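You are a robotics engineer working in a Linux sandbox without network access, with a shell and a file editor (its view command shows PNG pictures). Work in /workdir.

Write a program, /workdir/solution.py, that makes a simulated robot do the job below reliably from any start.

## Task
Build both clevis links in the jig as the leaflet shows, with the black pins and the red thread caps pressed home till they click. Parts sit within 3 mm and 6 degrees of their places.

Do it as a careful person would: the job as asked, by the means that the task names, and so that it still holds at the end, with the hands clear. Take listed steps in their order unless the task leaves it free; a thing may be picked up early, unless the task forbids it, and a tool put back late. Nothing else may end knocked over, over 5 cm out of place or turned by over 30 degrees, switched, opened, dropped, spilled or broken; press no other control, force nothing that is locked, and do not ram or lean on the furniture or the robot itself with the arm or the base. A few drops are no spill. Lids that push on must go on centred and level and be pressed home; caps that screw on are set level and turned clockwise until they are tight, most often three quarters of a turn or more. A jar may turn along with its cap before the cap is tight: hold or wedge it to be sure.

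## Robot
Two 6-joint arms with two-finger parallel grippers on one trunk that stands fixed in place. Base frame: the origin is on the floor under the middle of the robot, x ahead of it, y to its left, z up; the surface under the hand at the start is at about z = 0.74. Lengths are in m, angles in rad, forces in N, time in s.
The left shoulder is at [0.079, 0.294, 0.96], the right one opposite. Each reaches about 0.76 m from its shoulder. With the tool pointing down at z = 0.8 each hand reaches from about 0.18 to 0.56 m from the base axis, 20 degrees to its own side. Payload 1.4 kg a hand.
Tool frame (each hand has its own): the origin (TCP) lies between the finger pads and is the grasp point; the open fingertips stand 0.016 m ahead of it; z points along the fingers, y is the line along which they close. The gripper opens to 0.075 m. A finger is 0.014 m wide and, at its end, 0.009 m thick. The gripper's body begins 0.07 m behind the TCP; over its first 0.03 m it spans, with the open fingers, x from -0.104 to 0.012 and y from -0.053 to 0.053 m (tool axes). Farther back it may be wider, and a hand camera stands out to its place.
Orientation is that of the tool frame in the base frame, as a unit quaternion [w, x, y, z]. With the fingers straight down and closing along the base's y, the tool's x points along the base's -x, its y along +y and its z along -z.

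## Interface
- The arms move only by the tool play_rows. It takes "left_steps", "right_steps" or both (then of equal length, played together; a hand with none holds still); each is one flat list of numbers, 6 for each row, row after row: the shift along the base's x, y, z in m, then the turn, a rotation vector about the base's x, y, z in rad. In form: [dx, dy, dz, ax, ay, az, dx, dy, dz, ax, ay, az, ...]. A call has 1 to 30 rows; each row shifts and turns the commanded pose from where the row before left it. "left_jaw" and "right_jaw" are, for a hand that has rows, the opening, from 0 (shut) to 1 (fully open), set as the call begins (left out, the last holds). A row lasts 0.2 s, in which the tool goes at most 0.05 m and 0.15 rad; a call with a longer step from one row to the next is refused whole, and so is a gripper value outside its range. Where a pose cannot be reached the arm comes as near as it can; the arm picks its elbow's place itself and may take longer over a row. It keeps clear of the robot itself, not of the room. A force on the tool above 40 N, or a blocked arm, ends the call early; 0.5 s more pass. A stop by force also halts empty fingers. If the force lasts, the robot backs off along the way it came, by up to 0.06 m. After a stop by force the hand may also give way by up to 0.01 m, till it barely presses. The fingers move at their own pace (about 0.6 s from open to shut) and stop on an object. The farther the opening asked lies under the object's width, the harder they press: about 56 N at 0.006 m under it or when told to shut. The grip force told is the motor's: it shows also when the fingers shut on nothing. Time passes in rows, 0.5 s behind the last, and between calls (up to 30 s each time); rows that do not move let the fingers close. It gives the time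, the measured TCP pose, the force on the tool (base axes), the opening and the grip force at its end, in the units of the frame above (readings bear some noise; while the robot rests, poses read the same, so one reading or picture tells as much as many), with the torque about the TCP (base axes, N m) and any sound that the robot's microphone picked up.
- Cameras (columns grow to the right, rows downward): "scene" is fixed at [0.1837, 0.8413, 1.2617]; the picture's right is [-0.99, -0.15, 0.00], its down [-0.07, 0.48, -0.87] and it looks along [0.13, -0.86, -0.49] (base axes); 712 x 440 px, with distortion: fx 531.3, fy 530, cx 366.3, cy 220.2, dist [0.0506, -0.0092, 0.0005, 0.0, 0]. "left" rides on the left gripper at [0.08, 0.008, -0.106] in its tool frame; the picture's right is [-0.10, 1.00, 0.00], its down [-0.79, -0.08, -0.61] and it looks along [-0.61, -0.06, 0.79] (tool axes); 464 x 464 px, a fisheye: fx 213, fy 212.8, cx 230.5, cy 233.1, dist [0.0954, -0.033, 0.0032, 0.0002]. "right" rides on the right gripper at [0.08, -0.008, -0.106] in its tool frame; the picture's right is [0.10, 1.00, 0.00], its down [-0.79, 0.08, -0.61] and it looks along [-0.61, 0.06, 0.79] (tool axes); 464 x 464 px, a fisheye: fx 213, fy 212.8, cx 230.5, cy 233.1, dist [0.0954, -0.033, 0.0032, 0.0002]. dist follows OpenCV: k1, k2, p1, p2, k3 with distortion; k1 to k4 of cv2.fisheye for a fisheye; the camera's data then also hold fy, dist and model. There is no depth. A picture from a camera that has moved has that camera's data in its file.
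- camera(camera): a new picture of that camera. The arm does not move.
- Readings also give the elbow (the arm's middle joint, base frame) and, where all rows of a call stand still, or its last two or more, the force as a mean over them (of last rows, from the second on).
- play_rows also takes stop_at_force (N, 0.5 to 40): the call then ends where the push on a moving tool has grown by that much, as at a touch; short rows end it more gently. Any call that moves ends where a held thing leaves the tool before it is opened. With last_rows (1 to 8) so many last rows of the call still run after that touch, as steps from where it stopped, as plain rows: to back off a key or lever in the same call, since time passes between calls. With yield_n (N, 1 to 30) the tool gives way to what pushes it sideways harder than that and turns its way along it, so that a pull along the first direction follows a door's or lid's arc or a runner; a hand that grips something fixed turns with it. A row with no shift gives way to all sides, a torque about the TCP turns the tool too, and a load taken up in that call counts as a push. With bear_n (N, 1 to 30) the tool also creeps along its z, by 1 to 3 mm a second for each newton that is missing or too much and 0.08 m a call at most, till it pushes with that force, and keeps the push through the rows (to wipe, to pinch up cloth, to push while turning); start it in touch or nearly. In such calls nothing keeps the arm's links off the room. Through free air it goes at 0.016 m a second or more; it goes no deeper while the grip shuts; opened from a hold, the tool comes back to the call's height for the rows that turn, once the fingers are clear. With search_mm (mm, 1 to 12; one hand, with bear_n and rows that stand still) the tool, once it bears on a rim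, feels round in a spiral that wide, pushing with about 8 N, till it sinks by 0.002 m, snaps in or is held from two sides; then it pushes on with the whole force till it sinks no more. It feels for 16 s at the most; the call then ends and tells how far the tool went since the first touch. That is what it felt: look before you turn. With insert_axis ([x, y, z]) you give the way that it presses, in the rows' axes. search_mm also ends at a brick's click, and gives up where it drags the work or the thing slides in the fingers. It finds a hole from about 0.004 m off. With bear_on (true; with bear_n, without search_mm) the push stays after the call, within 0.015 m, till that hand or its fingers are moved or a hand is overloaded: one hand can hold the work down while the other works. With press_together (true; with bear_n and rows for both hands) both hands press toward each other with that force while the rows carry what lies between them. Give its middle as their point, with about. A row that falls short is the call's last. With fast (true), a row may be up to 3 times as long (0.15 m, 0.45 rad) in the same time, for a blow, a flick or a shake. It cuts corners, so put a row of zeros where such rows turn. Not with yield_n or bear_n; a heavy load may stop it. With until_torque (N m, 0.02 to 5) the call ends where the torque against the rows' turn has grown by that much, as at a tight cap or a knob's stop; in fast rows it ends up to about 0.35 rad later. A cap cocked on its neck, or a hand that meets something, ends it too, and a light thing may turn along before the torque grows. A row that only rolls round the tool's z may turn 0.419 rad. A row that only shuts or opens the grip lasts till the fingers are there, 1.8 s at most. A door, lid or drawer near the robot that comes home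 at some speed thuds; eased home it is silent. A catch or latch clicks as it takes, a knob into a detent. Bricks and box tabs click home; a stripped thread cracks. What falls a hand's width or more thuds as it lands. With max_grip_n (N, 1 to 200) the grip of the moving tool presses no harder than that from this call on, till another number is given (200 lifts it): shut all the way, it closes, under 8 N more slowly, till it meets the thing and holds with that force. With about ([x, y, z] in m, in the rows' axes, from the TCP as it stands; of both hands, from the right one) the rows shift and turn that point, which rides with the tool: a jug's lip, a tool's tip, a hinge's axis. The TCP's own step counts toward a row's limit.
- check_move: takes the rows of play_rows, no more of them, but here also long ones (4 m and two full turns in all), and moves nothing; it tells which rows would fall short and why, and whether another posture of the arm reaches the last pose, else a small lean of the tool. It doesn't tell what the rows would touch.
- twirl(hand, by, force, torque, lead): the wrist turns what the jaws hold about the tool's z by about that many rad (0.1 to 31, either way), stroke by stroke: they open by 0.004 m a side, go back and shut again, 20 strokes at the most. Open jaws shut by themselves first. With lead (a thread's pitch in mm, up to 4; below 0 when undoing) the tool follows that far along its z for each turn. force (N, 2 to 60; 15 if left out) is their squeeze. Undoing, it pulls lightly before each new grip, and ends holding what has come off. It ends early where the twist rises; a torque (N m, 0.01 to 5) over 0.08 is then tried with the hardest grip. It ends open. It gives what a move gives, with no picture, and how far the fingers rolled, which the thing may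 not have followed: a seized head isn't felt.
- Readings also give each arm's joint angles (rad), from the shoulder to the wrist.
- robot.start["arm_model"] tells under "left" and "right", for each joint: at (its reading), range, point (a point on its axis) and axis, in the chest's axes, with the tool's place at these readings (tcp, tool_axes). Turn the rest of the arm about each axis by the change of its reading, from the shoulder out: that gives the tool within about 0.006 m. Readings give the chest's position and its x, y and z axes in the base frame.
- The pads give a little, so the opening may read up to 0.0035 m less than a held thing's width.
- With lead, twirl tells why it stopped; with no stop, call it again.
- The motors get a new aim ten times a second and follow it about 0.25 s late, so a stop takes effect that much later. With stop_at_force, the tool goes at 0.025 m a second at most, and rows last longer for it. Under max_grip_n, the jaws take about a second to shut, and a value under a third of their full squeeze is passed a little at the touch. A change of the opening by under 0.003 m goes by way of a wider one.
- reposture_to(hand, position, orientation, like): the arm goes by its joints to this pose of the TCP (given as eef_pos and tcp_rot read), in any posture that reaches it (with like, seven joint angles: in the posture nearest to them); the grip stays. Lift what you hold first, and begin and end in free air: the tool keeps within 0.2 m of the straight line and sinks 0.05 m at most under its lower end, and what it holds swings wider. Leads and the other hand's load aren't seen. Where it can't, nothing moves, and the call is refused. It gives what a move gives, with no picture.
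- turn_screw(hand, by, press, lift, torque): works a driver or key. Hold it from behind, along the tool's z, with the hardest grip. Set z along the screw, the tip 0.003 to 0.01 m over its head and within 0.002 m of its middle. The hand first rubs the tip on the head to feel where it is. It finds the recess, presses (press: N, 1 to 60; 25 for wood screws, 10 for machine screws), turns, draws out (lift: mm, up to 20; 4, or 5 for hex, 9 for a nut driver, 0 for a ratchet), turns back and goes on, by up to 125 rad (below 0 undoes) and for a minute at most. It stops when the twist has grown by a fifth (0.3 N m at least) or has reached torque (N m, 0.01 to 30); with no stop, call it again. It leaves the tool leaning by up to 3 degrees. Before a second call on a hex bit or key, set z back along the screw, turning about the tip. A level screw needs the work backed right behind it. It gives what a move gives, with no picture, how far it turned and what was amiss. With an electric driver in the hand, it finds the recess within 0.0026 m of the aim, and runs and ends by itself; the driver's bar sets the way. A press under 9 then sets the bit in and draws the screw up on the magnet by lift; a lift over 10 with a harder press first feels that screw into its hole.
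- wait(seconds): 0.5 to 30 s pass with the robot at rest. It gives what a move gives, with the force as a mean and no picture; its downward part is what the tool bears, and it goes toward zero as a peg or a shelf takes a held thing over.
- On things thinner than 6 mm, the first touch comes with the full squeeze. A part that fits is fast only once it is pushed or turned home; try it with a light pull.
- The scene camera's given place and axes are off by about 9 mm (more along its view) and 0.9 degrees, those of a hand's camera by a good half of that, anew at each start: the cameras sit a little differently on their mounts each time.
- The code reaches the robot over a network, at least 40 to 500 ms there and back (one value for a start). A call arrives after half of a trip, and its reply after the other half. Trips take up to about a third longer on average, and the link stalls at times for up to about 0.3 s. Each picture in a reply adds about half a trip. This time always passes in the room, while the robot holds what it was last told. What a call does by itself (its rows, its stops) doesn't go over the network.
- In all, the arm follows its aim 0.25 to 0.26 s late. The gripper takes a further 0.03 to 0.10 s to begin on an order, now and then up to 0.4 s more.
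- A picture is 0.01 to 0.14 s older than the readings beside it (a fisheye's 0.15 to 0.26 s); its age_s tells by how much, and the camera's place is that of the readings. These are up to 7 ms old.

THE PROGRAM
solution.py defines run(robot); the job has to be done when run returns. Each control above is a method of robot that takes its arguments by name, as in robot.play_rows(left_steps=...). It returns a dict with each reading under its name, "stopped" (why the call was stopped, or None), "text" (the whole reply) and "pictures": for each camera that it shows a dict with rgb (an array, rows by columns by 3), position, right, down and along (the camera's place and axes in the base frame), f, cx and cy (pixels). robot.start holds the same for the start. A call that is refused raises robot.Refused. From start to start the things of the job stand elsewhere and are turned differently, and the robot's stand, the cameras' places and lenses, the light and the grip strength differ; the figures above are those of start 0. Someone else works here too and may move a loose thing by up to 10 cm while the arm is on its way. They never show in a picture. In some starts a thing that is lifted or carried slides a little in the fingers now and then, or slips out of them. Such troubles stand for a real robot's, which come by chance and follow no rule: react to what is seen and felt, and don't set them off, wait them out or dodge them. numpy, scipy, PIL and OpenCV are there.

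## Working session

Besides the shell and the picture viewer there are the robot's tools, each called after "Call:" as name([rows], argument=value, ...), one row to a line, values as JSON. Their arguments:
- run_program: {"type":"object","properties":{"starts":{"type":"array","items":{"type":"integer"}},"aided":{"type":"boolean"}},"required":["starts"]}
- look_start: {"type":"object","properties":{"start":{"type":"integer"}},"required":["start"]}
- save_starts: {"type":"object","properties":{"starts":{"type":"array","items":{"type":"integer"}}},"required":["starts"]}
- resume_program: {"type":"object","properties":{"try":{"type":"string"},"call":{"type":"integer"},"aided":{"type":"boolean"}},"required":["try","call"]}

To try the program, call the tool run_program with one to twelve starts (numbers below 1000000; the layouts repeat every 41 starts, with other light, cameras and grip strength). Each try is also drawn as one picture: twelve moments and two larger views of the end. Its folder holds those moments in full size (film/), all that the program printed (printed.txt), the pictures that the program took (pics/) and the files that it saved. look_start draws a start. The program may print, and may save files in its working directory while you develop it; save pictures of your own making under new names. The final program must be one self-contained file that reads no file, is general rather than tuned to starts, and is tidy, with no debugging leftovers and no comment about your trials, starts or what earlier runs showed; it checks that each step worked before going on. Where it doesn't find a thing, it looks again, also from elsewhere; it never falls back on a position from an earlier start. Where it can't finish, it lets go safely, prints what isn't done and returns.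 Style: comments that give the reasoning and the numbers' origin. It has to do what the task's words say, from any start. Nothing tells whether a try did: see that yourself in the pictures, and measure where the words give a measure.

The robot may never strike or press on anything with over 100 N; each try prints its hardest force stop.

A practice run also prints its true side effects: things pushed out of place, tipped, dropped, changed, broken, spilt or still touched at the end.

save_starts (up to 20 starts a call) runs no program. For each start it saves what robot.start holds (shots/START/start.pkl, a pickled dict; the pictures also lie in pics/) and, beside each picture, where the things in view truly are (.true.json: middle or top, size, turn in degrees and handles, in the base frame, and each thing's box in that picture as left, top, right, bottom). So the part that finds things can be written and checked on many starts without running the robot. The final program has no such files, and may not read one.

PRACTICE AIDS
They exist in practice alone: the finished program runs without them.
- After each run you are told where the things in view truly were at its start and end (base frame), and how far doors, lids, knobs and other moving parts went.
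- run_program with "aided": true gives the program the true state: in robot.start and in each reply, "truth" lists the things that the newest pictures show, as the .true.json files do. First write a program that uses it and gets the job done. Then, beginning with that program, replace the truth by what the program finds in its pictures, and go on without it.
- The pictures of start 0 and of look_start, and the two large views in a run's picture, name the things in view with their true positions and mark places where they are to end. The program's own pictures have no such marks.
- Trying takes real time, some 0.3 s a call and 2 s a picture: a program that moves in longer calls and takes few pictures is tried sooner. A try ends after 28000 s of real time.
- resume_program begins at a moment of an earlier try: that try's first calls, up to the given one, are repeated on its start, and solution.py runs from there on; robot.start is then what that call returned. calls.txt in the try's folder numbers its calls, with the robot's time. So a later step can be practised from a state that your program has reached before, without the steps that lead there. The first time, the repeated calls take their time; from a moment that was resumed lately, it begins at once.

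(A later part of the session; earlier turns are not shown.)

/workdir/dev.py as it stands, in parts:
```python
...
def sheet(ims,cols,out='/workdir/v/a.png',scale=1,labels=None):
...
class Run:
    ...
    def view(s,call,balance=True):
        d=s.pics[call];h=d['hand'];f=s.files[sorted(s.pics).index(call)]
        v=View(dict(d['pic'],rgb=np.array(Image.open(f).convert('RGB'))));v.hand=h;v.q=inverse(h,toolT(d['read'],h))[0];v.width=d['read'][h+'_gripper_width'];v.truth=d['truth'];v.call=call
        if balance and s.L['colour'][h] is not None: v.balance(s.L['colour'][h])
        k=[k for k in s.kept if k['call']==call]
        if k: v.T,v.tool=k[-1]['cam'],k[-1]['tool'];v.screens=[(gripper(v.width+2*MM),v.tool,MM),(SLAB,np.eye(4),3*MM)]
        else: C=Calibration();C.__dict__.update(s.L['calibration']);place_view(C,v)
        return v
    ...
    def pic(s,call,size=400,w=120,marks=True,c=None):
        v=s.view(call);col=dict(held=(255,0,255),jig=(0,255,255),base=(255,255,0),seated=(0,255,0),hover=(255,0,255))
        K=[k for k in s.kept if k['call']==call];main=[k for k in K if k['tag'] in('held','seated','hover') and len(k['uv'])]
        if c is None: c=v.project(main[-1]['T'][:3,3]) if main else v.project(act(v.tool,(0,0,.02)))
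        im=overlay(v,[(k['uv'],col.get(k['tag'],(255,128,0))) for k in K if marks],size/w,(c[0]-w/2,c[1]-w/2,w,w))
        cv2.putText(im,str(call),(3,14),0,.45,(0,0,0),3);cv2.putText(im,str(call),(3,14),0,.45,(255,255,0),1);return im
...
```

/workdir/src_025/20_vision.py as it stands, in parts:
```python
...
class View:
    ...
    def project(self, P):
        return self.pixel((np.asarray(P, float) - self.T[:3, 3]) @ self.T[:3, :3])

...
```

```bash
cd /workdir; cat src/80_job.py src/90_run.py; cat exp/e13.py; cat exp/rec.py
```

```text
# ---------------------------------------------------------------- the whole job

ORDER = ("blue", "green", "bush", "fork", "pin", "cap")         # the leaflet's steps
NAMES = {"blue": "bar", "green": "bar", "bush": "bush", "fork": "fork", "pin": "lock pin", "cap": "thread cap"}


def seats_of(kind):
    return [(kind, kind, 0)] if kind in NESTS else [(kind, nest, end) for nest in NESTS for end in (1, -1)]


def step_before(seat):
    kind, nest, end = seat
    return None if kind in NESTS else (nest, nest, 0) if kind == "bush" else (ORDER[ORDER.index(kind) - 1], nest, end)


def persist(action, *arguments):
    """An arm that was stopped has backed off by itself, so what it was doing is worth trying again."""
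    for last in (False, False, True):
        try:
            return action(*arguments)
        except Trouble as trouble:
            say("TROUBLE again", trouble)  #dbg
            if last:
                raise


class Job:
    def __init__(self, robot):
        self.station, self.fitter = Station(robot), None
        self.tried = {}         # for each seat, the fitter that last left a part there

    def clear_hand(self):
        """Leave the fingers empty and clear; tells whether they still had the part and laid it down again."""
        fitter = self.fitter
        fitter.arm.relax()
        if not fitter.holding():
            fitter.withdraw()
            return False
        if fitter.target is not None:
            if fitter.is_in():
                fitter.let_go()
                return False
            fitter.back_out()
            fitter.target = None
        fitter.put_back()
        return True

    def make(self, move):
        """Make one move of one part, and tidy up if it goes wrong."""
        station, part = self.station, move.part
        self.fitter = fitter = persist(Fitter, station, move)
        try:
            seen = fitter.approach()
            if seen is None:
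                say("REPLAN")  #dbg
                part.failures += 0.5
                if part.seen_in is not fitter.arm.seen:
                    station.find_again(part, part.middle())
                return
            fitter.pick(seen)
            if not move.place.seat:
                fitter.put_down(move.place)
                if move.rough:
                    part.failures = -1
                    station.find_again(part, part.middle())
                return
            fitter.fit_in()
        except Trouble as trouble:
            say("TROUBLE", trouble)  #dbg
            where, carried = fitter.arm.pose()[:3, 3], part not in station.world.loose
            laid_down = persist(self.clear_hand)
            if laid_down and isinstance(trouble, Blocked) and part.kind == "cap" and not station.world.in_cradle(part):
                # Perhaps it met the stud with its closed end.
                part.failures, part.sure = part.failures + 1, 9
                part.turn_round()
                return
            if laid_down or not carried:
                persist(station.find_again, part, part.middle())
                return
            if fitter.target is None:
                persist(station.find_again, part, where, part.middle())
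                return
        self.tried[move.goal.seat] = fitter
        persist(fitter.finish)

    def found_in(self, seat):
        """Whether a part that was lost sight of lies in its seat after all; it is then seen home."""
        fitter = self.tried.pop(seat, None)
        if not fitter or fitter.review() is None:
            return False
        fitter.part = Part(fitter.kind, fitter.part.T)
        self.station.sounds.clear()
        fitter.finish()
        return True

    def plan(self, kind, seats):
        """The next move for these seats. A pin that has fallen onto one of the parts is taken away first,
        and so is whatever lies in the way to a seat or leaves the fingers no room."""
        world, active = self.station.world, self.station.active
        parts = world.parts(kind)

        def aside(others):
            moves = (Planner(world, other.kind).choose([other], seats_of(other.kind)[:1], active, aside=True)
                     for other in others if other.failures < 4)
            return next(filter(None, moves), None)

        planner = Planner(world, kind)
        in_the_way = [other for other in obstacles(world, seats) if other.kind != kind]
        move = aside(world.fallen_on(parts) + in_the_way) or planner.choose(parts, seats, active)
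        if move and (move.cost < 8 or move.part.kind != kind):
            return move
        pairs = [(move.part, move.goal.seat)] if move else zip(parts, seats)
        return (aside(other for pair in pairs for other in planner.hindrances(*pair)) or move
                or aside(obstacles(world, seats, 0.05) + world.beside(parts, 0.05)))

    def fill(self, kind):
        """Seat all parts of one kind."""
        station, world, yaws = self.station, self.station.world, [-0.3, 0.9, -1.1]
        for _ in range(5 * len(seats_of(kind)) + 8):
            seats = [seat for seat in seats_of(kind)
                     if seat not in world.seated and step_before(seat) in (None, *world.seated)]
            if not seats or not yaws:
                return
            move = self.plan(kind, seats)
            if move:
                say("MOVE", move.goal.seat, move.hand, "cost %.1f w%.0f" % (move.cost, move.width / MM), move.part.T[:3, 3], ypr(move.part.T @ move.G), "ROUGH" * move.rough, "direct" if move.place.seat else "via %s" % move.place.way[-1][:3, 3])  #dbg
                self.make(move)
                continue
            say("NO MOVE", kind, seats, [part.T[:3] for part in world.parts(kind)])  #dbg
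            # Parts for which there is no move may have been seen wrongly.
            doubtful = [part for part in world.loose
                        if part.kind == kind and part.failures < 3 or part in obstacles(world, seats)]
            for part in doubtful:
                persist(station.find_again, part, part.middle())
            if doubtful or not world.parts(kind) and any(persist(self.found_in, seat) for seat in seats):
                continue
            if not persist(station.search_table, kind, yaws[0]):
                yaws.pop(0)

    def build(self):
        persist(self.station.look_round)
        # What could not be found or reached at first may be had once the table is emptier.
        for kind in ORDER * 2:
            try:
                self.fill(kind)
            except Trouble as trouble:
                print(f"Trouble with a {NAMES[kind]}: {trouble}")

    def leave(self):
        """Let go of whatever is still held, and take the working hand out of the way."""
        if self.fitter and self.fitter.load:
            persist(self.clear_hand)
        persist(self.station.park)

    def undone(self):
        seated = self.station.world.seated if self.station.world else {}
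        return [seat for kind in ORDER for seat in seats_of(kind) if seat not in seated]


def run(robot):
    job = Job(robot)
    for step in (job.build, job.leave):
        try:
            step()
        except Trouble as trouble:
            print(f"Gave up: {trouble}.")
    for kind, nest, _ in job.undone():
        print(f"Not done: a {NAMES[kind]} of the {nest} link is not in its place.")
def run(robot):
    robot=Rec(robot);job=Job(robot);t0=time.time();JOB.append(job);LIMIT[:]=7,2100
    try: job.build()
    except Abort: print('ABORT')
    except Exception as e: say(traceback.format_exc()[-1200:]);print(repr(e)[:200])
    try: job.leave();job.station.view_of(job.station.calibration.jig()[:3,3],0);job.station.park()
    except Exception as e: print(repr(e)[:100])
    say('UNDONE',job.undone())
    dump(job);print('undone',len(job.undone()),'bad',len(BAD),'wall %.0f'%(time.time()-t0))
import pickle,time,traceback
np.set_printoptions(precision=2,suppress=True,linewidth=200)
def fmt(x): return np.r_[x[:3]*1000,np.degrees(x[3:])]
def ypr(T):
    R=T[:3,:3];y=R[:,1];yaw=np.arctan2(-y[0],y[1]);M=rot(2,-yaw)@R;roll=np.arctan2(M[2,1],M[1,1]);M=rot(0,-roll)@M
    return '%d/%d/%d'%tuple(np.round(np.degrees([yaw,roll,np.arctan2(M[0,2],-M[2,2])])))
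REC=[None];LOG=[];KEPT=[]
def say(*a):
    r=REC[0];line='%4d %4.0f '%(r.calls,r.last.get('time',0))+' '.join(('%.2f'%x if isinstance(x,float) else ' '.join(str(x).split())) for x in a)
    with open('log.txt','a') as f: f.write(line+'\n')
    if a[0] in('MOVE','NO MOVE') and JOB:
        W=JOB[0].station.world;SNAP.append(dict(call=r.calls,x=W.calibration.x.copy(),loose=[(p.kind,p.T.copy(),p.failures) for p in W.loose],seated={k:p.T.copy() for k,p in W.seated.items()}))
    if a[0] in('TROUBLE','TROUBLE again','STUCK','NO MOVE'): BAD.append(a[0]+' '+str(a[1])[:50])
    if a[0] in('MOVE','NO MOVE','search') and (len(BAD)>LIMIT[0] or r.last.get('time',0)>LIMIT[1]): raise Abort()
class Abort(Exception): pass
JOB=[];SNAP=[];BAD=[];LIMIT=[99,1e9]
def keep(view,shape,T,tag,screens=()):
    name=[k for k,s in dict(SHAPES,jig=JIG,rack=RACK).items() if s is shape][0]
    KEPT.append(dict(call=REC[0].pics[-1]['call'],tag=tag,name=name,T=T,cam=view.T,tool=view.tool,uv=Outline(view,shape,T,[*view.screens,*screens]).uv.astype(np.float32)))
class Rec:
    def __init__(s,r): s.r=r;s.start=r.start;s.pics=[];s.tag='';s.last=r.start;s.calls=0;s.Refused=r.Refused;s.texts=[];REC[0]=s;s.keys=set(r.start)
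    def play_rows(s,**k):
        s.calls+=1;s.last=r=s.r.play_rows(**k);s.texts.append((s.calls,s.tag,k,r['text']))
        extra=[l for l in r['text'].split('\n') if not l.startswith(('time','left_','right_','chest','left joints','right joints','stops so far'))]
        if extra: say('   TEXT',extra)
        return r
    def check_move(s,**k): s.calls+=1;return s.r.check_move(**k)
    def camera(s,camera):
        s.calls+=1;r=s.r.camera(camera=camera);p=dict(r['pictures'][camera]);p.pop('rgb')
        s.pics.append(dict(call=s.calls,pic=p,hand=camera,tag=s.tag,truth=r.get('truth'),read={k:v for k,v in s.last.items() if k not in('pictures','truth','text')}));return r
def dump(job=None):
    r=REC[0];pickle.dump(dict(pics=r.pics,texts=r.texts,kept=KEPT,truth=r.start.get('truth'),snap=SNAP,world=job and job.station.world and {k:job.station.world.__dict__[k] for k in('rack','table')},calibration=job and job.station.calibration.__dict__,colour=job and {h:a.table_colour for h,a in job.station.arms.items()}),open('log.pkl','wb'))
```

```bash
cd /workdir; cat lg; W=170 ./lg 25 92 135 215 | head -90
```

```text
#!/bin/bash
# lg run start [from to] [pattern to drop]
awk -v a=${3:-0} -v b=${4:-99999} '$1>=a && $1<=b' /workdir/runs/$(printf %03d $1)_start$2/log.txt | grep -v -E "TEXT \['stops so far: [^']*'\]" | grep -v -E "${5:- (held|jig|base|settle|carry|hover|width) }" | cut -c1-${W:-150}
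 135  243 press 2 [-0.05 1.33 -0.03 0.14 0.21 -0. ] []
 139  246 SEATED m0.92 s0.66 l856 [-0.07 -0.24 0.97 -0.1 -0.17 -0.35] [1.58 1.59]
 139  246 HOME ('green', 'green', 0)
 139  246 MOVE ('bush', 'green', -1) left cost 0.3 w20 [ 0.51 -0.02 0.75] -150/0/-10  direct
 139  246 lookout -150/0/-10 parallax 34 steep 17
 141  251 rack m0.88 l378 [-1.74 -2.41 0.47 0.95 0.07 -0.08]
 141  251 spot bush [506.22 -24.99 748. ] c0.38 m0.32 s0.34 False
 141  251 first [0. 0. 0. 0. 0. 0.] False
 141  251 REPLAN
 143  258 spot bush [512.22 -20.99 748. ] c1.00 m0.88 s0.74 False
 143  258 spot bush [650.22 -50.99 748. ] c0.33 m0.02 s0.01 False
 143  258 spot bush [650.22 -2.99 748. ] c0.32 m0.02 s0.01 False
 143  258 spot pin [532.22 11.01 775. ] c0.64 m0.87 s0.70 False
 143  258 spot pin [606.22 -44.99 775. ] c0.37 m0.30 s0.24 False
 143  258 spot pin [608.22 -2.99 775. ] c0.36 m0.26 s0.19 False
 143  258 spot pin [646.22 -50.99 750. ] c0.37 m0.20 s0.17 False
 143  258 spot pin [646.22 -2.99 750. ] c0.36 m0.13 s0.09 False
 143  258 spot cap [644.22 -2.99 752. ] c0.38 m0.15 s0.03 False
 143  258 spot cap [642.22 -48.99 752. ] c0.38 m0.00 s0.02 False
 143  258 orient [ 0.5 -0.17 0.76] 9.00 0.34 True
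 143  258 orient [ 0.5 -0.13 0.76] 9.00 0.39 True
 143  258 search bush [ 0.51 -0.02 0.75] left ['bush', 'bush', 'bush', 'fork', 'fork', 'fork', 'fork', 'pin', 'pin', 'pin', 'cap', 'cap', 'cap', 'cap', 'bush', 'pin']
 143  258 MOVE ('bush', 'green', 1) right cost 0.3 w20 [ 0.3 -0.29 0.75] -40/0/0  direct
 144  268 lookout -45/0/-10 parallax 44 steep 17
 146  271 spot pin [ 266.62 -276.24 775. ] c0.47 m0.43 s0.51 False
 146  271 spot pin [ 266.62 -302.24 775. ] c0.43 m0.39 s0.45 False
 146  271 spot pin [ 256.62 -268.24 750. ] c0.54 m0.45 s0.51 False
 146  271 spot pin [ 256.62 -290.24 750. ] c0.43 m0.42 s0.45 False
 146  271 first [ 1.29 -2.24 -0. 0.03 -0.01 0. ] True
 162  300 GAUGE gap -1.2 tips 3.5 dip 0.84 [-1.67 0.32 -2.27]
 167  308 REGRIP [-0.44 0. 16.56] 18.70
 170  310 GAUGE gap -0.5 tips 5.1 dip 0.84 [-0.51 -0.46 -0.69]
 173  315 SLID? [-0.7 0.12 0.55 0.14 -5.03 0.04] m0.70>0.75 s0.56>0.55
 173  315 line_up [-1.95 -0.28 -3.22] [0.97 0.4 0.02]
 175  319 line_up [-0.43 -1.12 1.35] [-0.33 -0.57 -0.27]
 177  322 line_up [ 1.07 0.72 -1.08] [ 0.13 0.28 -1.05]
 179  325 line_up [-0.12 0.13 -0.23] [-0.06 0.07 -0.08]
 180  327 advance [0. 0. 1.4] [0.06 0.44 4.72] []
 181  329 press 2 [-0.31 -0.55 3.99 -0. 0.17 -0.03] []
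 185  332 SEATED m1.00 s0.79 l114 [-0.08 0.06 0.95 0.53 -0.13 -0.01] [1.79 1.79]
 185  332 HOME ('bush', 'green', 1)
 185  332 MOVE ('bush', 'green', -1) right cost 0.0 w20 [ 0.57 -0.35 0.75] 60/0/0  direct
 185  332 lookout 60/0/0 parallax 42 steep 27
 187  337 first [ 2.18 0.29 0. 0.02 -0.03 -0. ] True
 205  365 GAUGE gap 0.9 tips 6.8 dip 0.85 [-0.53 1.13 -0.48]
 208  370 SLID? [-1.16 0.13 1.27 0.06 -5.05 0.06] m0.73>0.83 s0.61>0.62
 208  370 line_up [-1.33 1.7 1.28] [-0.23 0.16 0.65]
 210  373 line_up [ 0.76 0.61 -0.96] [-0.14 -0.19 -0.15]
 212  376 line_up [0.61 1.47 1.37] [0.27 0.21 0.03]
 214  380 line_up [-0.99 -0.3 -0.64] [0.16 0.3 0.44]
 215  382 advance [0. 0. 1.4] [-0.05 -0.33 3.36] []
```

```bash
cd /workdir; cat dev.py
```

```text
import json,pickle,glob,sys,os,time
for _f in sorted(glob.glob('/workdir/src/[1-8]*.py')): exec(compile(open(_f).read(),_f,'exec'))
np.set_printoptions(precision=2,suppress=True,linewidth=170)
def load(i): return pickle.load(open(f'/workdir/shots/{i}/start.pkl','rb'))
def truth(i):
    out=[]
    for c in ('scene','left','right'):
        for t in json.load(open(f'/workdir/shots/{i}/pics/000_{c}.true.json'))['things']:
            if not any(t['name']==o['name'] and t['centre']==o['centre'] for o in out): out.append(t)
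    return out
def sheet(ims,cols,out='/workdir/v/a.png',scale=1,labels=None):
    ims=[np.clip(i,0,255).astype(np.uint8) for i in ims]
    ims=[np.dstack([i]*3) if i.ndim==2 else i for i in ims]
    ims=[cv2.resize(i,None,fx=scale,fy=scale,interpolation=cv2.INTER_CUBIC if scale>1 else cv2.INTER_AREA) if scale!=1 else i.copy() for i in ims]
    H=max(i.shape[0] for i in ims);W=max(i.shape[1] for i in ims)
    ims=[cv2.copyMakeBorder(i,0,H-i.shape[0],0,W-i.shape[1],cv2.BORDER_CONSTANT) for i in ims]
    if labels is not None:
        for i,l in zip(ims,labels): cv2.putText(i,str(l),(3,14),0,.45,(0,0,0),3);cv2.putText(i,str(l),(3,14),0,.45,(255,255,0),1)
    while len(ims)%cols: ims.append(np.zeros_like(ims[0]))
    cv2.imwrite(out,np.vstack([np.hstack(ims[i:i+cols]) for i in range(0,len(ims),cols)])[:,:,::-1])
def rundir(n): return glob.glob(f'/workdir/runs/{n:03d}_*')[0]
def runlog(n): return pickle.load(open(rundir(n)+'/log.pkl','rb'))
def gam(im,g=.7): return (255*(np.clip(im,0,255)/255.)**g).astype(np.uint8)
def overlay(v,items,scale=3,crop=None,g=.7):
    if crop is None: crop=(0,0,464,464)
    x,y,w,h=crop
    M=np.array([[scale,0,(.5-x)*scale-.5],[0,scale,(.5-y)*scale-.5]],float)
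    im=cv2.warpAffine(gam(v.rgb,g),M,(int(w*scale),int(h*scale)),flags=cv2.INTER_CUBIC)
    for uv,col in items:
        for p in uv: cv2.circle(im,tuple(np.round((M@np.r_[p,1])*16).astype(int)),12,col,-1,cv2.LINE_AA,4)
    return im
def show(v,shape,T,size=300,screens=(),pad=1.4,col=(255,0,255),extra=()):
    uv=Outline(v,shape,T,screens).uv
    if len(uv)==0: uv=v.project(T[:3,3])[None]
    c=(uv.min(0)+uv.max(0))/2;w=max(np.ptp(uv,axis=0).max()*pad,30)
    return overlay(v,[(uv,col)]+list(extra),size/w,(c[0]-w/2,c[1]-w/2,w,w))
def q2R(q): return Rotation.from_quat([q[1],q[2],q[3],q[0]]).as_matrix()
def toolT(d,h): return pose(d[h+'_eef_pos'],q2R(d[h+'_tcp_rot']))
def fmt(x): return np.r_[x[:3]*1000,np.degrees(x[3:])]
def pics(n,start):
    L=pickle.load(open(glob.glob(f'/workdir/runs/{n:03d}_start{start}')[0]+'/log.pkl','rb'));V=[]
    for d in L['pics']:
        v=View(d['pic']);v.hand=h=d['hand'];v.tag=d['tag'];v.q=inverse(h,toolT(d['read'],h))[0];v.width=d['read'][h+'_gripper_width'];v.truth=d['truth'];V.append(v)
    return V,L['truth']
KN=dict(steel='fork',bronze='bush',black='pin',red='cap',blue='blue',green='green')
def kindof(t): return KN.get(t['name'].split()[0])
def truepose(t):
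    y=t['yaw']*DEG;n=t['name'].split()[0];c=np.array(t['centre'])
    if n=='steel': return pose(c,rot(2,y))@pose((-.0225,0,0))
    if n=='red': return pose(c,rot(2,y)@rot(0,np.pi/2))
    return pose(c,rot(2,y))
def data(name='data12'):
    D=pickle.load(open(f'/workdir/exp/{name}.pkl','rb'))
    for st,(V,tr,C) in D.items():
        W=[]
        for v in V:
            w=View.__new__(View);w.__dict__.update(v.__dict__);w.rgb=v.rgb.astype(np.float32);w.last_channel=(None,);place_view(C,w);W.append(w)
        yield st,W,tr,C
def mosaic(V,W,step=3):
    P=grid(MAP_CORNER[0]+np.arange(0,760,step)*MM,MAP_CORNER[1]+np.arange(0,1280,step)*MM,TABLE);M0=[plain_sight(v) for v in V]
    im=np.dstack([top_view(V,[v.rgb[...,c].copy() for v in V],M0,P) for c in range(3)]);R=W.room()
    im[cv2.Canny((W.walls[::step,::step]>0).astype(np.uint8)*255,50,100)>0]=(255,0,0);im[cv2.Canny((R.near[::step,::step]>.741).astype(np.uint8)*255,50,100)>0]=(255,0,255);return im[::-1,::-1]
def say(*a): pass
def keep(*a): pass
from PIL import Image
class Run:
    def __init__(s,n,st):
        s.dir=f'/workdir/runs/{n:03d}_start{st}';s.L=pickle.load(open(s.dir+'/log.pkl','rb'));s.pics={p['call']:p for p in s.L['pics']};s.kept=s.L['kept']
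        s.files=sorted((f for f in glob.glob(s.dir+'/pics/*.png') if not os.path.basename(f).startswith('000_')),key=lambda f:int(os.path.basename(f).split('_')[0]))
    def view(s,call,balance=True):
        d=s.pics[call];h=d['hand'];f=s.files[sorted(s.pics).index(call)]
        v=View(dict(d['pic'],rgb=np.array(Image.open(f).convert('RGB'))));v.hand=h;v.q=inverse(h,toolT(d['read'],h))[0];v.width=d['read'][h+'_gripper_width'];v.truth=d['truth'];v.call=call
        if balance and s.L['colour'][h] is not None: v.balance(s.L['colour'][h])
        k=[k for k in s.kept if k['call']==call]
        if k: v.T,v.tool=k[-1]['cam'],k[-1]['tool'];v.screens=[(gripper(v.width+2*MM),v.tool,MM),(SLAB,np.eye(4),3*MM)]
        else: C=Calibration();C.__dict__.update(s.L['calibration']);place_view(C,v)
        return v
    def shift(s): return int(os.path.basename(s.files[0]).split('_')[0])-min(s.pics)
    def pic(s,call,size=400,w=120,marks=True,c=None):
        v=s.view(call);col=dict(held=(255,0,255),jig=(0,255,255),base=(255,255,0),seated=(0,255,0),hover=(255,0,255))
        K=[k for k in s.kept if k['call']==call];main=[k for k in K if k['tag'] in('held','seated','hover') and len(k['uv'])]
        if c is None: c=v.project(main[-1]['T'][:3,3]) if main else v.project(act(v.tool,(0,0,.02)))
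        im=overlay(v,[(k['uv'],col.get(k['tag'],(255,128,0))) for k in K if marks],size/w,(c[0]-w/2,c[1]-w/2,w,w))
        cv2.putText(im,str(call),(3,14),0,.45,(0,0,0),3);cv2.putText(im,str(call),(3,14),0,.45,(255,255,0),1);return im
def scatter(x,y,xr,yr,cols=None,size=240,step=5):
    im=np.full((size,size,3),255,np.uint8);f=lambda a,b:(int((a+xr)/2/xr*(size-1)),int((yr-b)/2/yr*(size-1)))
    for g in np.arange(-100*step,100*step,step): c=(120,)*3 if g==0 else (220,)*3;cv2.line(im,f(g,-yr),f(g,yr),c);cv2.line(im,f(-xr,g),f(xr,g),c)
    for i,(a,b) in enumerate(zip(x,y)): cv2.circle(im,f(np.clip(a,-xr,xr),np.clip(b,-yr,yr)),2,(0,0,255) if cols is None else cols[i],-1)
    return cv2.copyMakeBorder(im,1,1,1,1,cv2.BORDER_CONSTANT)
```

```bash
cd /workdir; W=150 ./lg 25 92 215 325 ' (held|jig|base|settle|carry|width|orient|line_up|advance|GAUGE|SLID\?|rack) |spot (pin|cap|fork)' | head -70
export OMP_NUM_THREADS=1; python3 - <<'E'
exec(open('/workdir/dev.py').read())
R=Run(25,92)
calls=[c for c in sorted(R.pics) if 139<c<322]
print(calls)
E
```

```text
 216  383 press 2 [-0.15 -0.35 2.38 0.06 -0.04 -0.02] []
 220  387 SEATED m0.84 s0.69 l112 [ 0.18 -0.2 0.27 0.3 -0.07 0.05] [1.53 1.52]
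 220  387 HOME ('bush', 'green', -1)
 220  387 MOVE ('bush', 'blue', -1) right cost 0.7 w20 [ 0.51 -0.02 0.75] 110/0/20  direct
 220  387 lookout 110/0/20 parallax 41 steep 29
 222  393 spot bush [506.39 -23.11 748. ] c0.45 m0.51 s0.40 False
 222  393 first [0. 0. 0. 0. 0. 0.] False
 222  393 REPLAN
 224  400 spot bush [514.39 -21.11 748. ] c0.98 m0.85 s0.77 False
 224  400 spot bush [626.39 -37.11 748. ] c0.39 m0.02 s0.01 False
 224  400 spot bush [624.39 2.89 748. ] c0.39 m0.11 s0.02 False
 224  400 search bush [ 0.51 -0.02 0.75] right ['bush', 'fork', 'fork', 'fork', 'fork', 'pin', 'pin', 'pin', 'cap', 'cap', 'cap', 'cap', 'pin', 'bush'
 224  400 MOVE ('bush', 'blue', -1) left cost 0.9 w20 [ 0.51 -0.02 0.75] -150/0/-10  direct
 225  408 lookout -150/0/-10 parallax 34 steep 17
 227  413 spot bush [506.93 -25.14 748. ] c0.42 m0.51 s0.31 False
 227  413 first [0. 0. 0. 0. 0. 0.] False
 227  413 REPLAN
 229  420 spot bush [510.93 -21.14 748. ] c1.00 m0.84 s0.74 False
 229  420 spot bush [656.93 -3.14 748. ] c0.31 m0.06 s0.01 False
 229  420 spot bush [656.93 -51.14 748. ] c0.30 m0.00 s0.01 False
 229  420 search bush [ 0.51 -0.02 0.75] left ['bush', 'fork', 'fork', 'fork', 'fork', 'pin', 'pin', 'pin', 'cap', 'cap', 'cap', 'cap', 'pin', 'bush']
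 229  420 MOVE ('bush', 'blue', -1) right cost 0.7 w20 [ 0.51 -0.02 0.75] 100/0/10  direct
 230  429 lookout 100/0/10 parallax 41 steep 26
 232  433 spot bush [508.22 -23. 748. ] c0.42 m0.54 s0.39 False
 232  433 first [0. 0. 0. 0. 0. 0.] False
 232  433 REPLAN
 234  439 spot bush [514.22 -21. 748. ] c0.98 m0.83 s0.77 False
 234  439 spot bush [626.22 -35. 748. ] c0.40 m0.02 s0.02 False
 234  439 search bush [ 0.51 -0.02 0.75] right ['bush', 'fork', 'fork', 'fork', 'fork', 'pin', 'pin', 'pin', 'cap', 'cap', 'cap', 'cap', 'pin', 'bush'
 234  439 MOVE ('bush', 'blue', -1) right cost 0.3 w20 [ 0.51 -0.02 0.75] 100/0/10  direct
 234  439 lookout 100/0/10 parallax 41 steep 27
 236  448 spot bush [507.05 -21.08 748. ] c0.45 m0.55 s0.40 False
 236  448 first [0. 0. 0. 0. 0. 0.] False
 236  448 REPLAN
 238  454 spot bush [515.05 -21.08 748. ] c0.95 m0.90 s0.79 False
 238  454 spot bush [631.05 -37.08 748. ] c0.41 m0.04 s0.02 False
 238  454 search bush [ 0.51 -0.02 0.75] right ['bush', 'fork', 'fork', 'fork', 'fork', 'pin', 'pin', 'pin', 'cap', 'cap', 'cap', 'cap', 'pin', 'bush'
 238  454 MOVE ('bush', 'blue', 1) right cost 4.5 w20 [ 0.74 -0.16 0.75] 40/0/50  via [0.38 0.23 0.75]
 238  454 lookout 40/0/50 parallax 41 steep 49
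 240  465 first [ 5.15 0.35 0. 0.12 -0.5 -0. ] True
 240  465 REPLAN
 240  465 MOVE ('bush', 'blue', -1) right cost 0.3 w20 [ 0.51 -0.02 0.75] 100/0/10  direct
 240  465 lookout 100/0/10 parallax 41 steep 27
 242  469 spot bush [507.11 -22.92 748. ] c0.41 m0.53 s0.40 False
 242  469 first [0. 0. 0. 0. 0. 0.] False
 242  469 REPLAN
 244  475 spot bush [515.11 -20.92 748. ] c0.96 m0.86 s0.78 False
 244  475 spot bush [627.11 -34.92 748. ] c0.40 m0.02 s0.02 False
 244  475 search bush [ 0.51 -0.02 0.75] right ['bush', 'fork', 'fork', 'fork', 'fork', 'pin', 'pin', 'pin', 'cap', 'cap', 'cap', 'cap', 'pin', 'bush'
 244  475 MOVE ('bush', 'blue', 1) right cost 12.4 w20 [ 0.75 -0.16 0.75] 30/0/50  via [0.38 0.23 0.75]
 244  475 lookout 30/0/50 parallax 41 steep 50
 246  488 first [ 2.22 0.94 0. -0.04 -0.31 0. ] True
 249  493 hover [ 0.11 -0. -0.08 -0.04 -0.26 0. ] m0.82 s0.67 l126
 249  493 hover [-0.86 0.76 -1.05 0.04 -0.46 0. ] m0.63 s0.50 l111
 264  516 MOVE ('bush', 'blue', -1) left cost 0.3 w20 [0.38 0.23 0.75] 0/0/0  direct
 265  522 lookout 0/0/0 parallax 42 steep 27
 267  524 first [ 2.66 6.52 -0. -0.26 0.03 0. ] True
 270  528 hover [-0.01 -0.05 -0.09 -0.24 0.03 -0. ] m0.83 s0.75 l138
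 270  528 hover [-0.38 0.23 -0.94 -0.22 -0.24 0. ] m0.95 s0.63 l134
 296  570 press 2 [ 0.2 0.07 2.61 -0.16 -0.03 0. ] []
 300  573 SEATED m0.85 s0.72 l125 [ 0.1 -0.02 -0.44 -0.74 0.1 -0.01] [1.57 1.55]
 300  573 HOME ('bush', 'blue', -1)
 300  573 MOVE ('bush', 'blue', 1) left cost 0.7 w20 [ 0.51 -0.02 0.75] -150/0/-10  direct
 300  573 lookout -150/0/-10 parallax 34 steep 17
 302  580 spot bush [507.07 -24.87 748. ] c0.36 m0.48 s0.35 False
 302  580 first [0. 0. 0. 0. 0. 0.] False
 302  580 REPLAN
 304  587 spot bush [511.07 -20.87 748. ] c1.00 m0.85 s0.75 False
 304  587 search bush [ 0.51 -0.02 0.75] left ['fork', 'fork', 'fork', 'fork', 'pin', 'pin', 'pin', 'cap', 'cap', 'cap', 'cap', 'pin', 'bush']
 304  587 MOVE ('bush', 'blue', 1) right cost 1.3 w20 [ 0.51 -0.02 0.75] 130/0/0  direct
[141, 143, 146, 149, 157, 159, 162, 170, 173, 175, 177, 179, 185, 187, 190, 200, 202, 205, 208, 210, 212, 214, 220, 222, 224, 227, 229, 232, 234, 236, 238, 240, 242, 244, 246, 249, 257, 259, 267, 270, 280, 282, 285, 288, 290, 292, 294, 300, 302, 304, 307, 309, 311, 313, 315, 317, 319]
```

```bash
cd /workdir; export OMP_NUM_THREADS=1; python3 - <<'E'
exec(open('/workdir/dev.py').read())
R=Run(25,92)
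ims=[]
for c in (141,143,222,224,307,319):
    v=R.view(c)
    P=np.array([0.512,-0.021,0.748])
    ims.append(R.pic(c,size=330,w=130,marks=True,c=v.project(P)))
sheet(ims,3)
E
W=150 ./lg 25 92 304 325 ' (held|jig|base|settle|carry|width|orient|line_up|advance|GAUGE|SLID\?|rack) |spot (pin|cap|fork)'; W=150 ./lg 25 73 135 195 ' (held|jig|base|settle|carry|width|orient|line_up|advance|GAUGE|SLID\?|rack) |spot (pin|cap|fork)'
```

```text
 304  587 spot bush [511.07 -20.87 748. ] c1.00 m0.85 s0.75 False
 304  587 search bush [ 0.51 -0.02 0.75] left ['fork', 'fork', 'fork', 'fork', 'pin', 'pin', 'pin', 'cap', 'cap', 'cap', 'cap', 'pin', 'bush']
 304  587 MOVE ('bush', 'blue', 1) right cost 1.3 w20 [ 0.51 -0.02 0.75] 130/0/0  direct
 305  597 lookout 130/0/0 parallax 42 steep 27
 307  601 spot bush [505.64 -25.36 748. ] c0.42 m0.56 s0.41 False
 307  601 first [0. 0. 0. 0. 0. 0.] False
 307  601 REPLAN
 309  610 spot bush [513.64 -21.36 748. ] c0.98 m0.85 s0.79 False
 309  610 search bush [ 0.51 -0.02 0.75] right ['fork', 'fork', 'fork', 'fork', 'pin', 'pin', 'pin', 'cap', 'cap', 'cap', 'cap', 'pin', 'bush']
 309  610 MOVE ('bush', 'blue', 1) right cost 1.1 w20 [ 0.51 -0.02 0.75] 110/0/20  direct
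 309  610 lookout 110/0/20 parallax 41 steep 29
 311  618 spot bush [506.36 -21.15 748. ] c0.49 m0.50 s0.43 False
 311  618 first [0. 0. 0. 0. 0. 0.] False
 311  618 REPLAN
 313  626 spot bush [514.36 -21.15 748. ] c0.97 m0.85 s0.78 False
 313  626 search bush [ 0.51 -0.02 0.75] right ['fork', 'fork', 'fork', 'fork', 'pin', 'pin', 'pin', 'cap', 'cap', 'cap', 'cap', 'pin', 'bush']
 313  626 MOVE ('bush', 'blue', 1) right cost 2.0 w20 [ 0.51 -0.02 0.75] 130/0/0  direct
 313  626 lookout 130/0/0 parallax 42 steep 27
 315  636 spot bush [506.48 -23.43 748. ] c0.43 m0.48 s0.41 False
 315  636 first [0. 0. 0. 0. 0. 0.] False
 315  636 REPLAN
 317  642 spot bush [512.48 -21.43 748. ] c0.98 m0.90 s0.78 False
 317  642 search bush [ 0.51 -0.02 0.75] right ['fork', 'fork', 'fork', 'fork', 'pin', 'pin', 'pin', 'cap', 'cap', 'cap', 'cap', 'pin', 'bush']
 317  642 MOVE ('bush', 'blue', 1) right cost 1.2 w20 [ 0.51 -0.02 0.75] -60/0/-20  direct
 317  642 lookout -75/0/-20 parallax 35 steep 27
 319  649 first [ 0.58 -1.79 -0. 0.1 -0.02 0. ] True
 322  654 hover [-0. 0.04 -0.06 0.09 -0.01 -0. ] m1.00 s0.83 l106
 322  654 hover [ 5.22 2.6 0.08 0.05 -0.02 0. ] m0.98 s0.85 l112
 138  243 SEATED m1.00 s0.78 l121 [-0.37 -0.1 0.41 0.17 -0.32 0.03] [1.78 1.78]
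 138  243 HOME ('bush', 'green', 1)
 138  243 MOVE ('bush', 'blue', -1) right cost 0.0 w20 [ 0.57 -0.32 0.75] -110/0/0  direct
 138  243 lookout -105/0/-10 parallax 44 steep 17
 140  249 spot bush [ 569.77 -320.45 748. ] c0.49 m0.45 s0.36 False
 140  249 first [0. 0. 0. 0. 0. 0.] False
 140  249 REPLAN
 142  255 spot bush [ 571.77 -318.45 748. ] c0.97 m0.90 s0.81 False
 142  255 search bush [ 0.57 -0.32 0.75] right ['bush', 'fork', 'fork', 'fork', 'fork', 'pin', 'pin', 'pin', 'pin', 'cap', 'cap', 'cap', 'cap', 'bush'
 142  255 MOVE ('bush', 'blue', 1) right cost 0.0 w20 [ 0.27 -0.26 0.75] 40/0/0  direct
 142  255 lookout 45/0/-10 parallax 44 steep 17
 144  260 first [-0.36 -1.7 -0. -0.03 0.03 0. ] True
 147  264 hover [-0.03 -0.02 -0.12 -0.02 0.02 -0. ] m0.91 s0.77 l119
 147  264 hover [-0.96 0.12 -1.19 -0.1 0.11 -0. ] m0.92 s0.70 l130
 163  290 REGRIP [-3.31 0. 16.97] 18.30
 177  312 press 2 [-0.49 -0.51 3.94 -0.01 -0.02 -0. ] []
 181  315 SEATED m0.98 s0.83 l120 [ 0.04 0.09 0.16 -0.52 0.58 -0.02] [1.81 1.79]
 181  315 HOME ('bush', 'blue', 1)
 181  315 MOVE ('bush', 'blue', -1) right cost 0.6 w20 [ 0.57 -0.32 0.75] -110/0/0  direct
 181  315 lookout -105/0/-10 parallax 44 steep 17
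 184  325 spot bush [ 569.54 -320.36 748. ] c0.57 m0.51 s0.41 False
 184  325 first [0. 0. 0. 0. 0. 0.] False
 184  325 REPLAN
 186  331 spot bush [ 571.54 -318.36 748. ] c0.98 m0.86 s0.81 False
 186  331 search bush [ 0.57 -0.32 0.75] right ['fork', 'fork', 'fork', 'fork', 'pin', 'pin', 'pin', 'pin', 'cap', 'cap', 'cap', 'cap', 'bush']
 186  331 MOVE ('bush', 'blue', -1) right cost 0.5 w20 [ 0.57 -0.32 0.75] -110/0/0  direct
 186  331 lookout -105/0/-10 parallax 44 steep 17
 188  339 spot bush [ 569.61 -322.19 748. ] c0.62 m0.55 s0.43 False
 188  339 first [0. 0. 0. 0. 0. 0.] False
 188  339 REPLAN
 190  344 spot bush [ 573.61 -320.19 748. ] c0.98 m0.92 s0.80 False
 190  344 search bush [ 0.57 -0.32 0.75] right ['fork', 'fork', 'fork', 'fork', 'pin', 'pin', 'pin', 'pin', 'cap', 'cap', 'cap', 'cap', 'bush']
 190  344 MOVE ('bush', 'blue', -1) right cost 0.1 w20 [ 0.57 -0.32 0.75] -100/0/10  direct
 190  344 lookout -105/0/0 parallax 43 steep 7
 192  352 first [-0.6 -0.16 0. 0.09 -0.12 0. ] True
 195  356 hover [-0.07 -0.08 0.73 0.09 -0.12 -0. ] m0.96 s0.83 l139
 195  356 hover [-0.4 -0.75 1.99 -0.26 -0.16 0. ] m0.83 s0.71 l134
```

View /workdir/v/a.png

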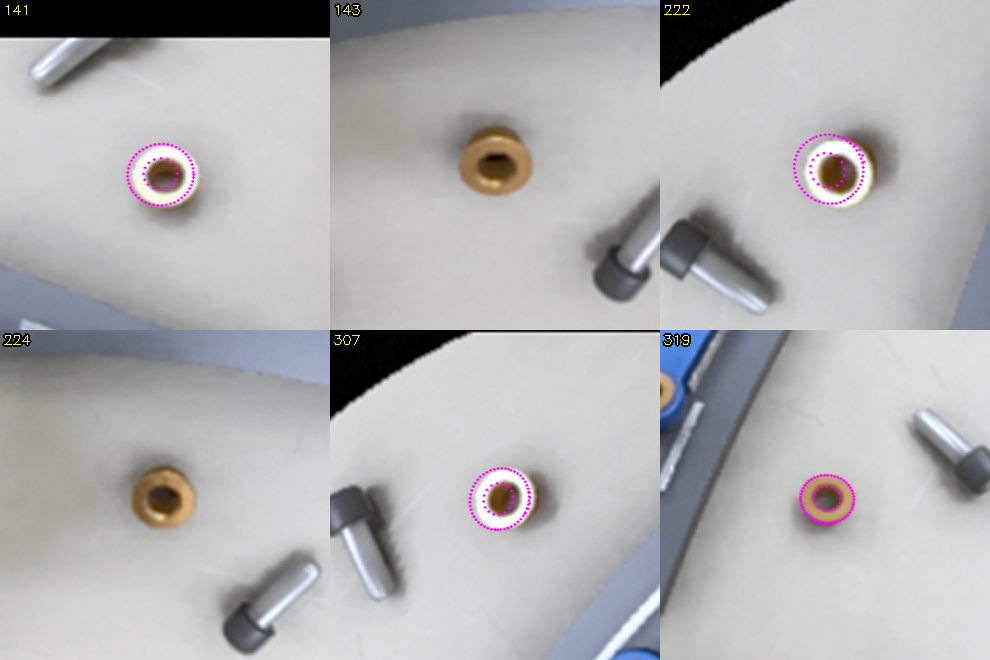

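```bash
cd /workdir; W=220 ./lg 25 58 165 240 ' (held|jig|base|carry|orient|rack) |spot (pin|cap|fork)'
```

```text
 165  294 hover [-0.01 -0.06 -0.11 -0.2 -0.03 -0. ] m0.84 s0.75 l131
 165  294 hover [-0.01 0.34 -0.58 -0.2 -0.2 -0. ] m0.83 s0.66 l131
 168  301 settle [1.59 0.14 1.75] 2.60
 170  305 settle [-1.13 0.01 -0.9 ] 2.60
 171  306 width 18.80 20.00 [ 1.14 0. 0.89 -0. 0.35 0. ]
 178  314 GAUGE gap 0.1 tips 6.0 dip 0.84 [ 0.45 -0.08 -0.84]
 181  320 line_up [-1.28 -0.36 -2.15] [0.02 0.7 0.76]
 183  323 line_up [0.99 1.29 3.01] [-0.54 -0.82 0.91]
 185  326 line_up [-1.06 -0.8 -2.98] [0.02 1.04 0.01]
 187  330 line_up [ 1.24 -0.21 1.66] [-0.12 -0.69 0.03]
 188  332 advance [0. 0. 1.4] [2.26 2.94 7.42] []
 188  332 BLOCKED [2.26 2.94 7.42] [-0.03 1. -0. ]
 189  334 advance [ 2.26 2.94 13.4 ] [ 2.72 3.03 15.52] []
 191  336 SLID? [-0.5 0.16 0.38 -1.19 -0.22 -0.19] m0.61>0.68 s0.49>0.49
 191  336 line_up [-1.28 0.48 0.06] [ 0.37 0.31 -0.14]
 193  340 line_up [0.8 0.88 3.96] [-0.15 -1.53 -0.15]
 195  343 line_up [-0.05 -1.13 -2.19] [ 0.08 2.29 -0.07]
 197  346 line_up [-0.6 -0.88 -3.58] [-0.13 0.19 0.39]
 198  348 advance [0. 0. 1.4] [1.1 0.76 7.26] []
 198  348 BLOCKED [1.1 0.76 7.26] [-0.03 1. -0. ]
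 199  350 advance [ 1.1 0.76 13.4 ] [ 0.7 0.47 14.51] []
 201  352 line_up [0.47 2.14 2.73] [ 0.29 -1.91 -0.05]
 203  356 line_up [0.68 0.58 3.46] [-0.22 -0.25 0.22]
 205  359 line_up [1.32 0.23 2.16] [-0.22 0.55 -0.09]
 207  362 line_up [-0.69 0.51 -0.75] [ 0.16 0.37 -0. ]
 208  365 advance [ 0.03 -1. 1.4 ] [ 0.77 -0.77 4.4 ] []
 209  366 press 2 [-0.6 0.2 3.38 -0.11 -0.22 0.12] []
 213  370 SEATED m0.87 s0.70 l122 [-0.1 -0.05 -0.41 -0.82 -0.13 0.03] [1.58 1.55]
 213  370 HOME ('bush', 'blue', -1)
 213  370 MOVE ('bush', 'blue', 1) right cost 3.5 w20 [ 0.66 -0.21 0.75] 40/0/38  via [0.36 0.24 0.75]
 214  379 lookout 40/0/38 parallax 41 steep 40
 216  382 first [2.91 2.36 0. 0.06 0.19 0. ] True
 219  387 hover [ 0.09 0.01 -0.12 0.03 0.15 0. ] m0.99 s0.79 l133
 219  387 hover [0.02 0.25 0.32 0.01 0.31 0. ] m0.87 s0.58 l118
 222  393 settle [-1.7 0.01 -2.97] 2.63
 224  397 settle [-1.2 -0.4 -2.9] 2.63
 226  401 settle [-1.2 0.12 -2.57] 2.63
 227  403 TEXT ['stopped in row 6 (right hand): the force on the tool passed its limit at 40 N (the readings are from after the stop); the commanded pose is now the measured one']
 227  403 TROUBLE the right arm was stopped: stopped in row 6 (right hand): the force on the tool passed its limit at 40 N (the readings are from after the stop); the commanded pose is now the measured one
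 232  412 spot bush [ 664.65 -207.28 748. ] c0.96 m0.92 s0.84 False
 232  412 search bush [ 0.66 -0.21 0.75] right ['fork', 'fork', 'fork', 'fork', 'pin', 'pin', 'pin', 'pin', 'cap', 'cap', 'cap', 'cap', 'bush']
 232  412 MOVE ('bush', 'blue', 1) right cost 3.6 w20 [ 0.66 -0.21 0.75] 0/0/38  via [0.36 0.24 0.75]
 232  412 lookout 15/0/50 parallax 45 steep 49
 234  424 first [ 0.08 4.56 0.01 -0.52 0.37 -0. ] True
 237  429 hover [-0.4 -0.55 0.52 -0.41 0.31 0. ] m0.90 s0.76 l140
 237  429 hover [-1.68 -3.64 0.36 -0.43 0.34 0. ] m0.63 s0.49 l48
 240  435 settle [ 0.09 0.04 -0.42] 2.48
```

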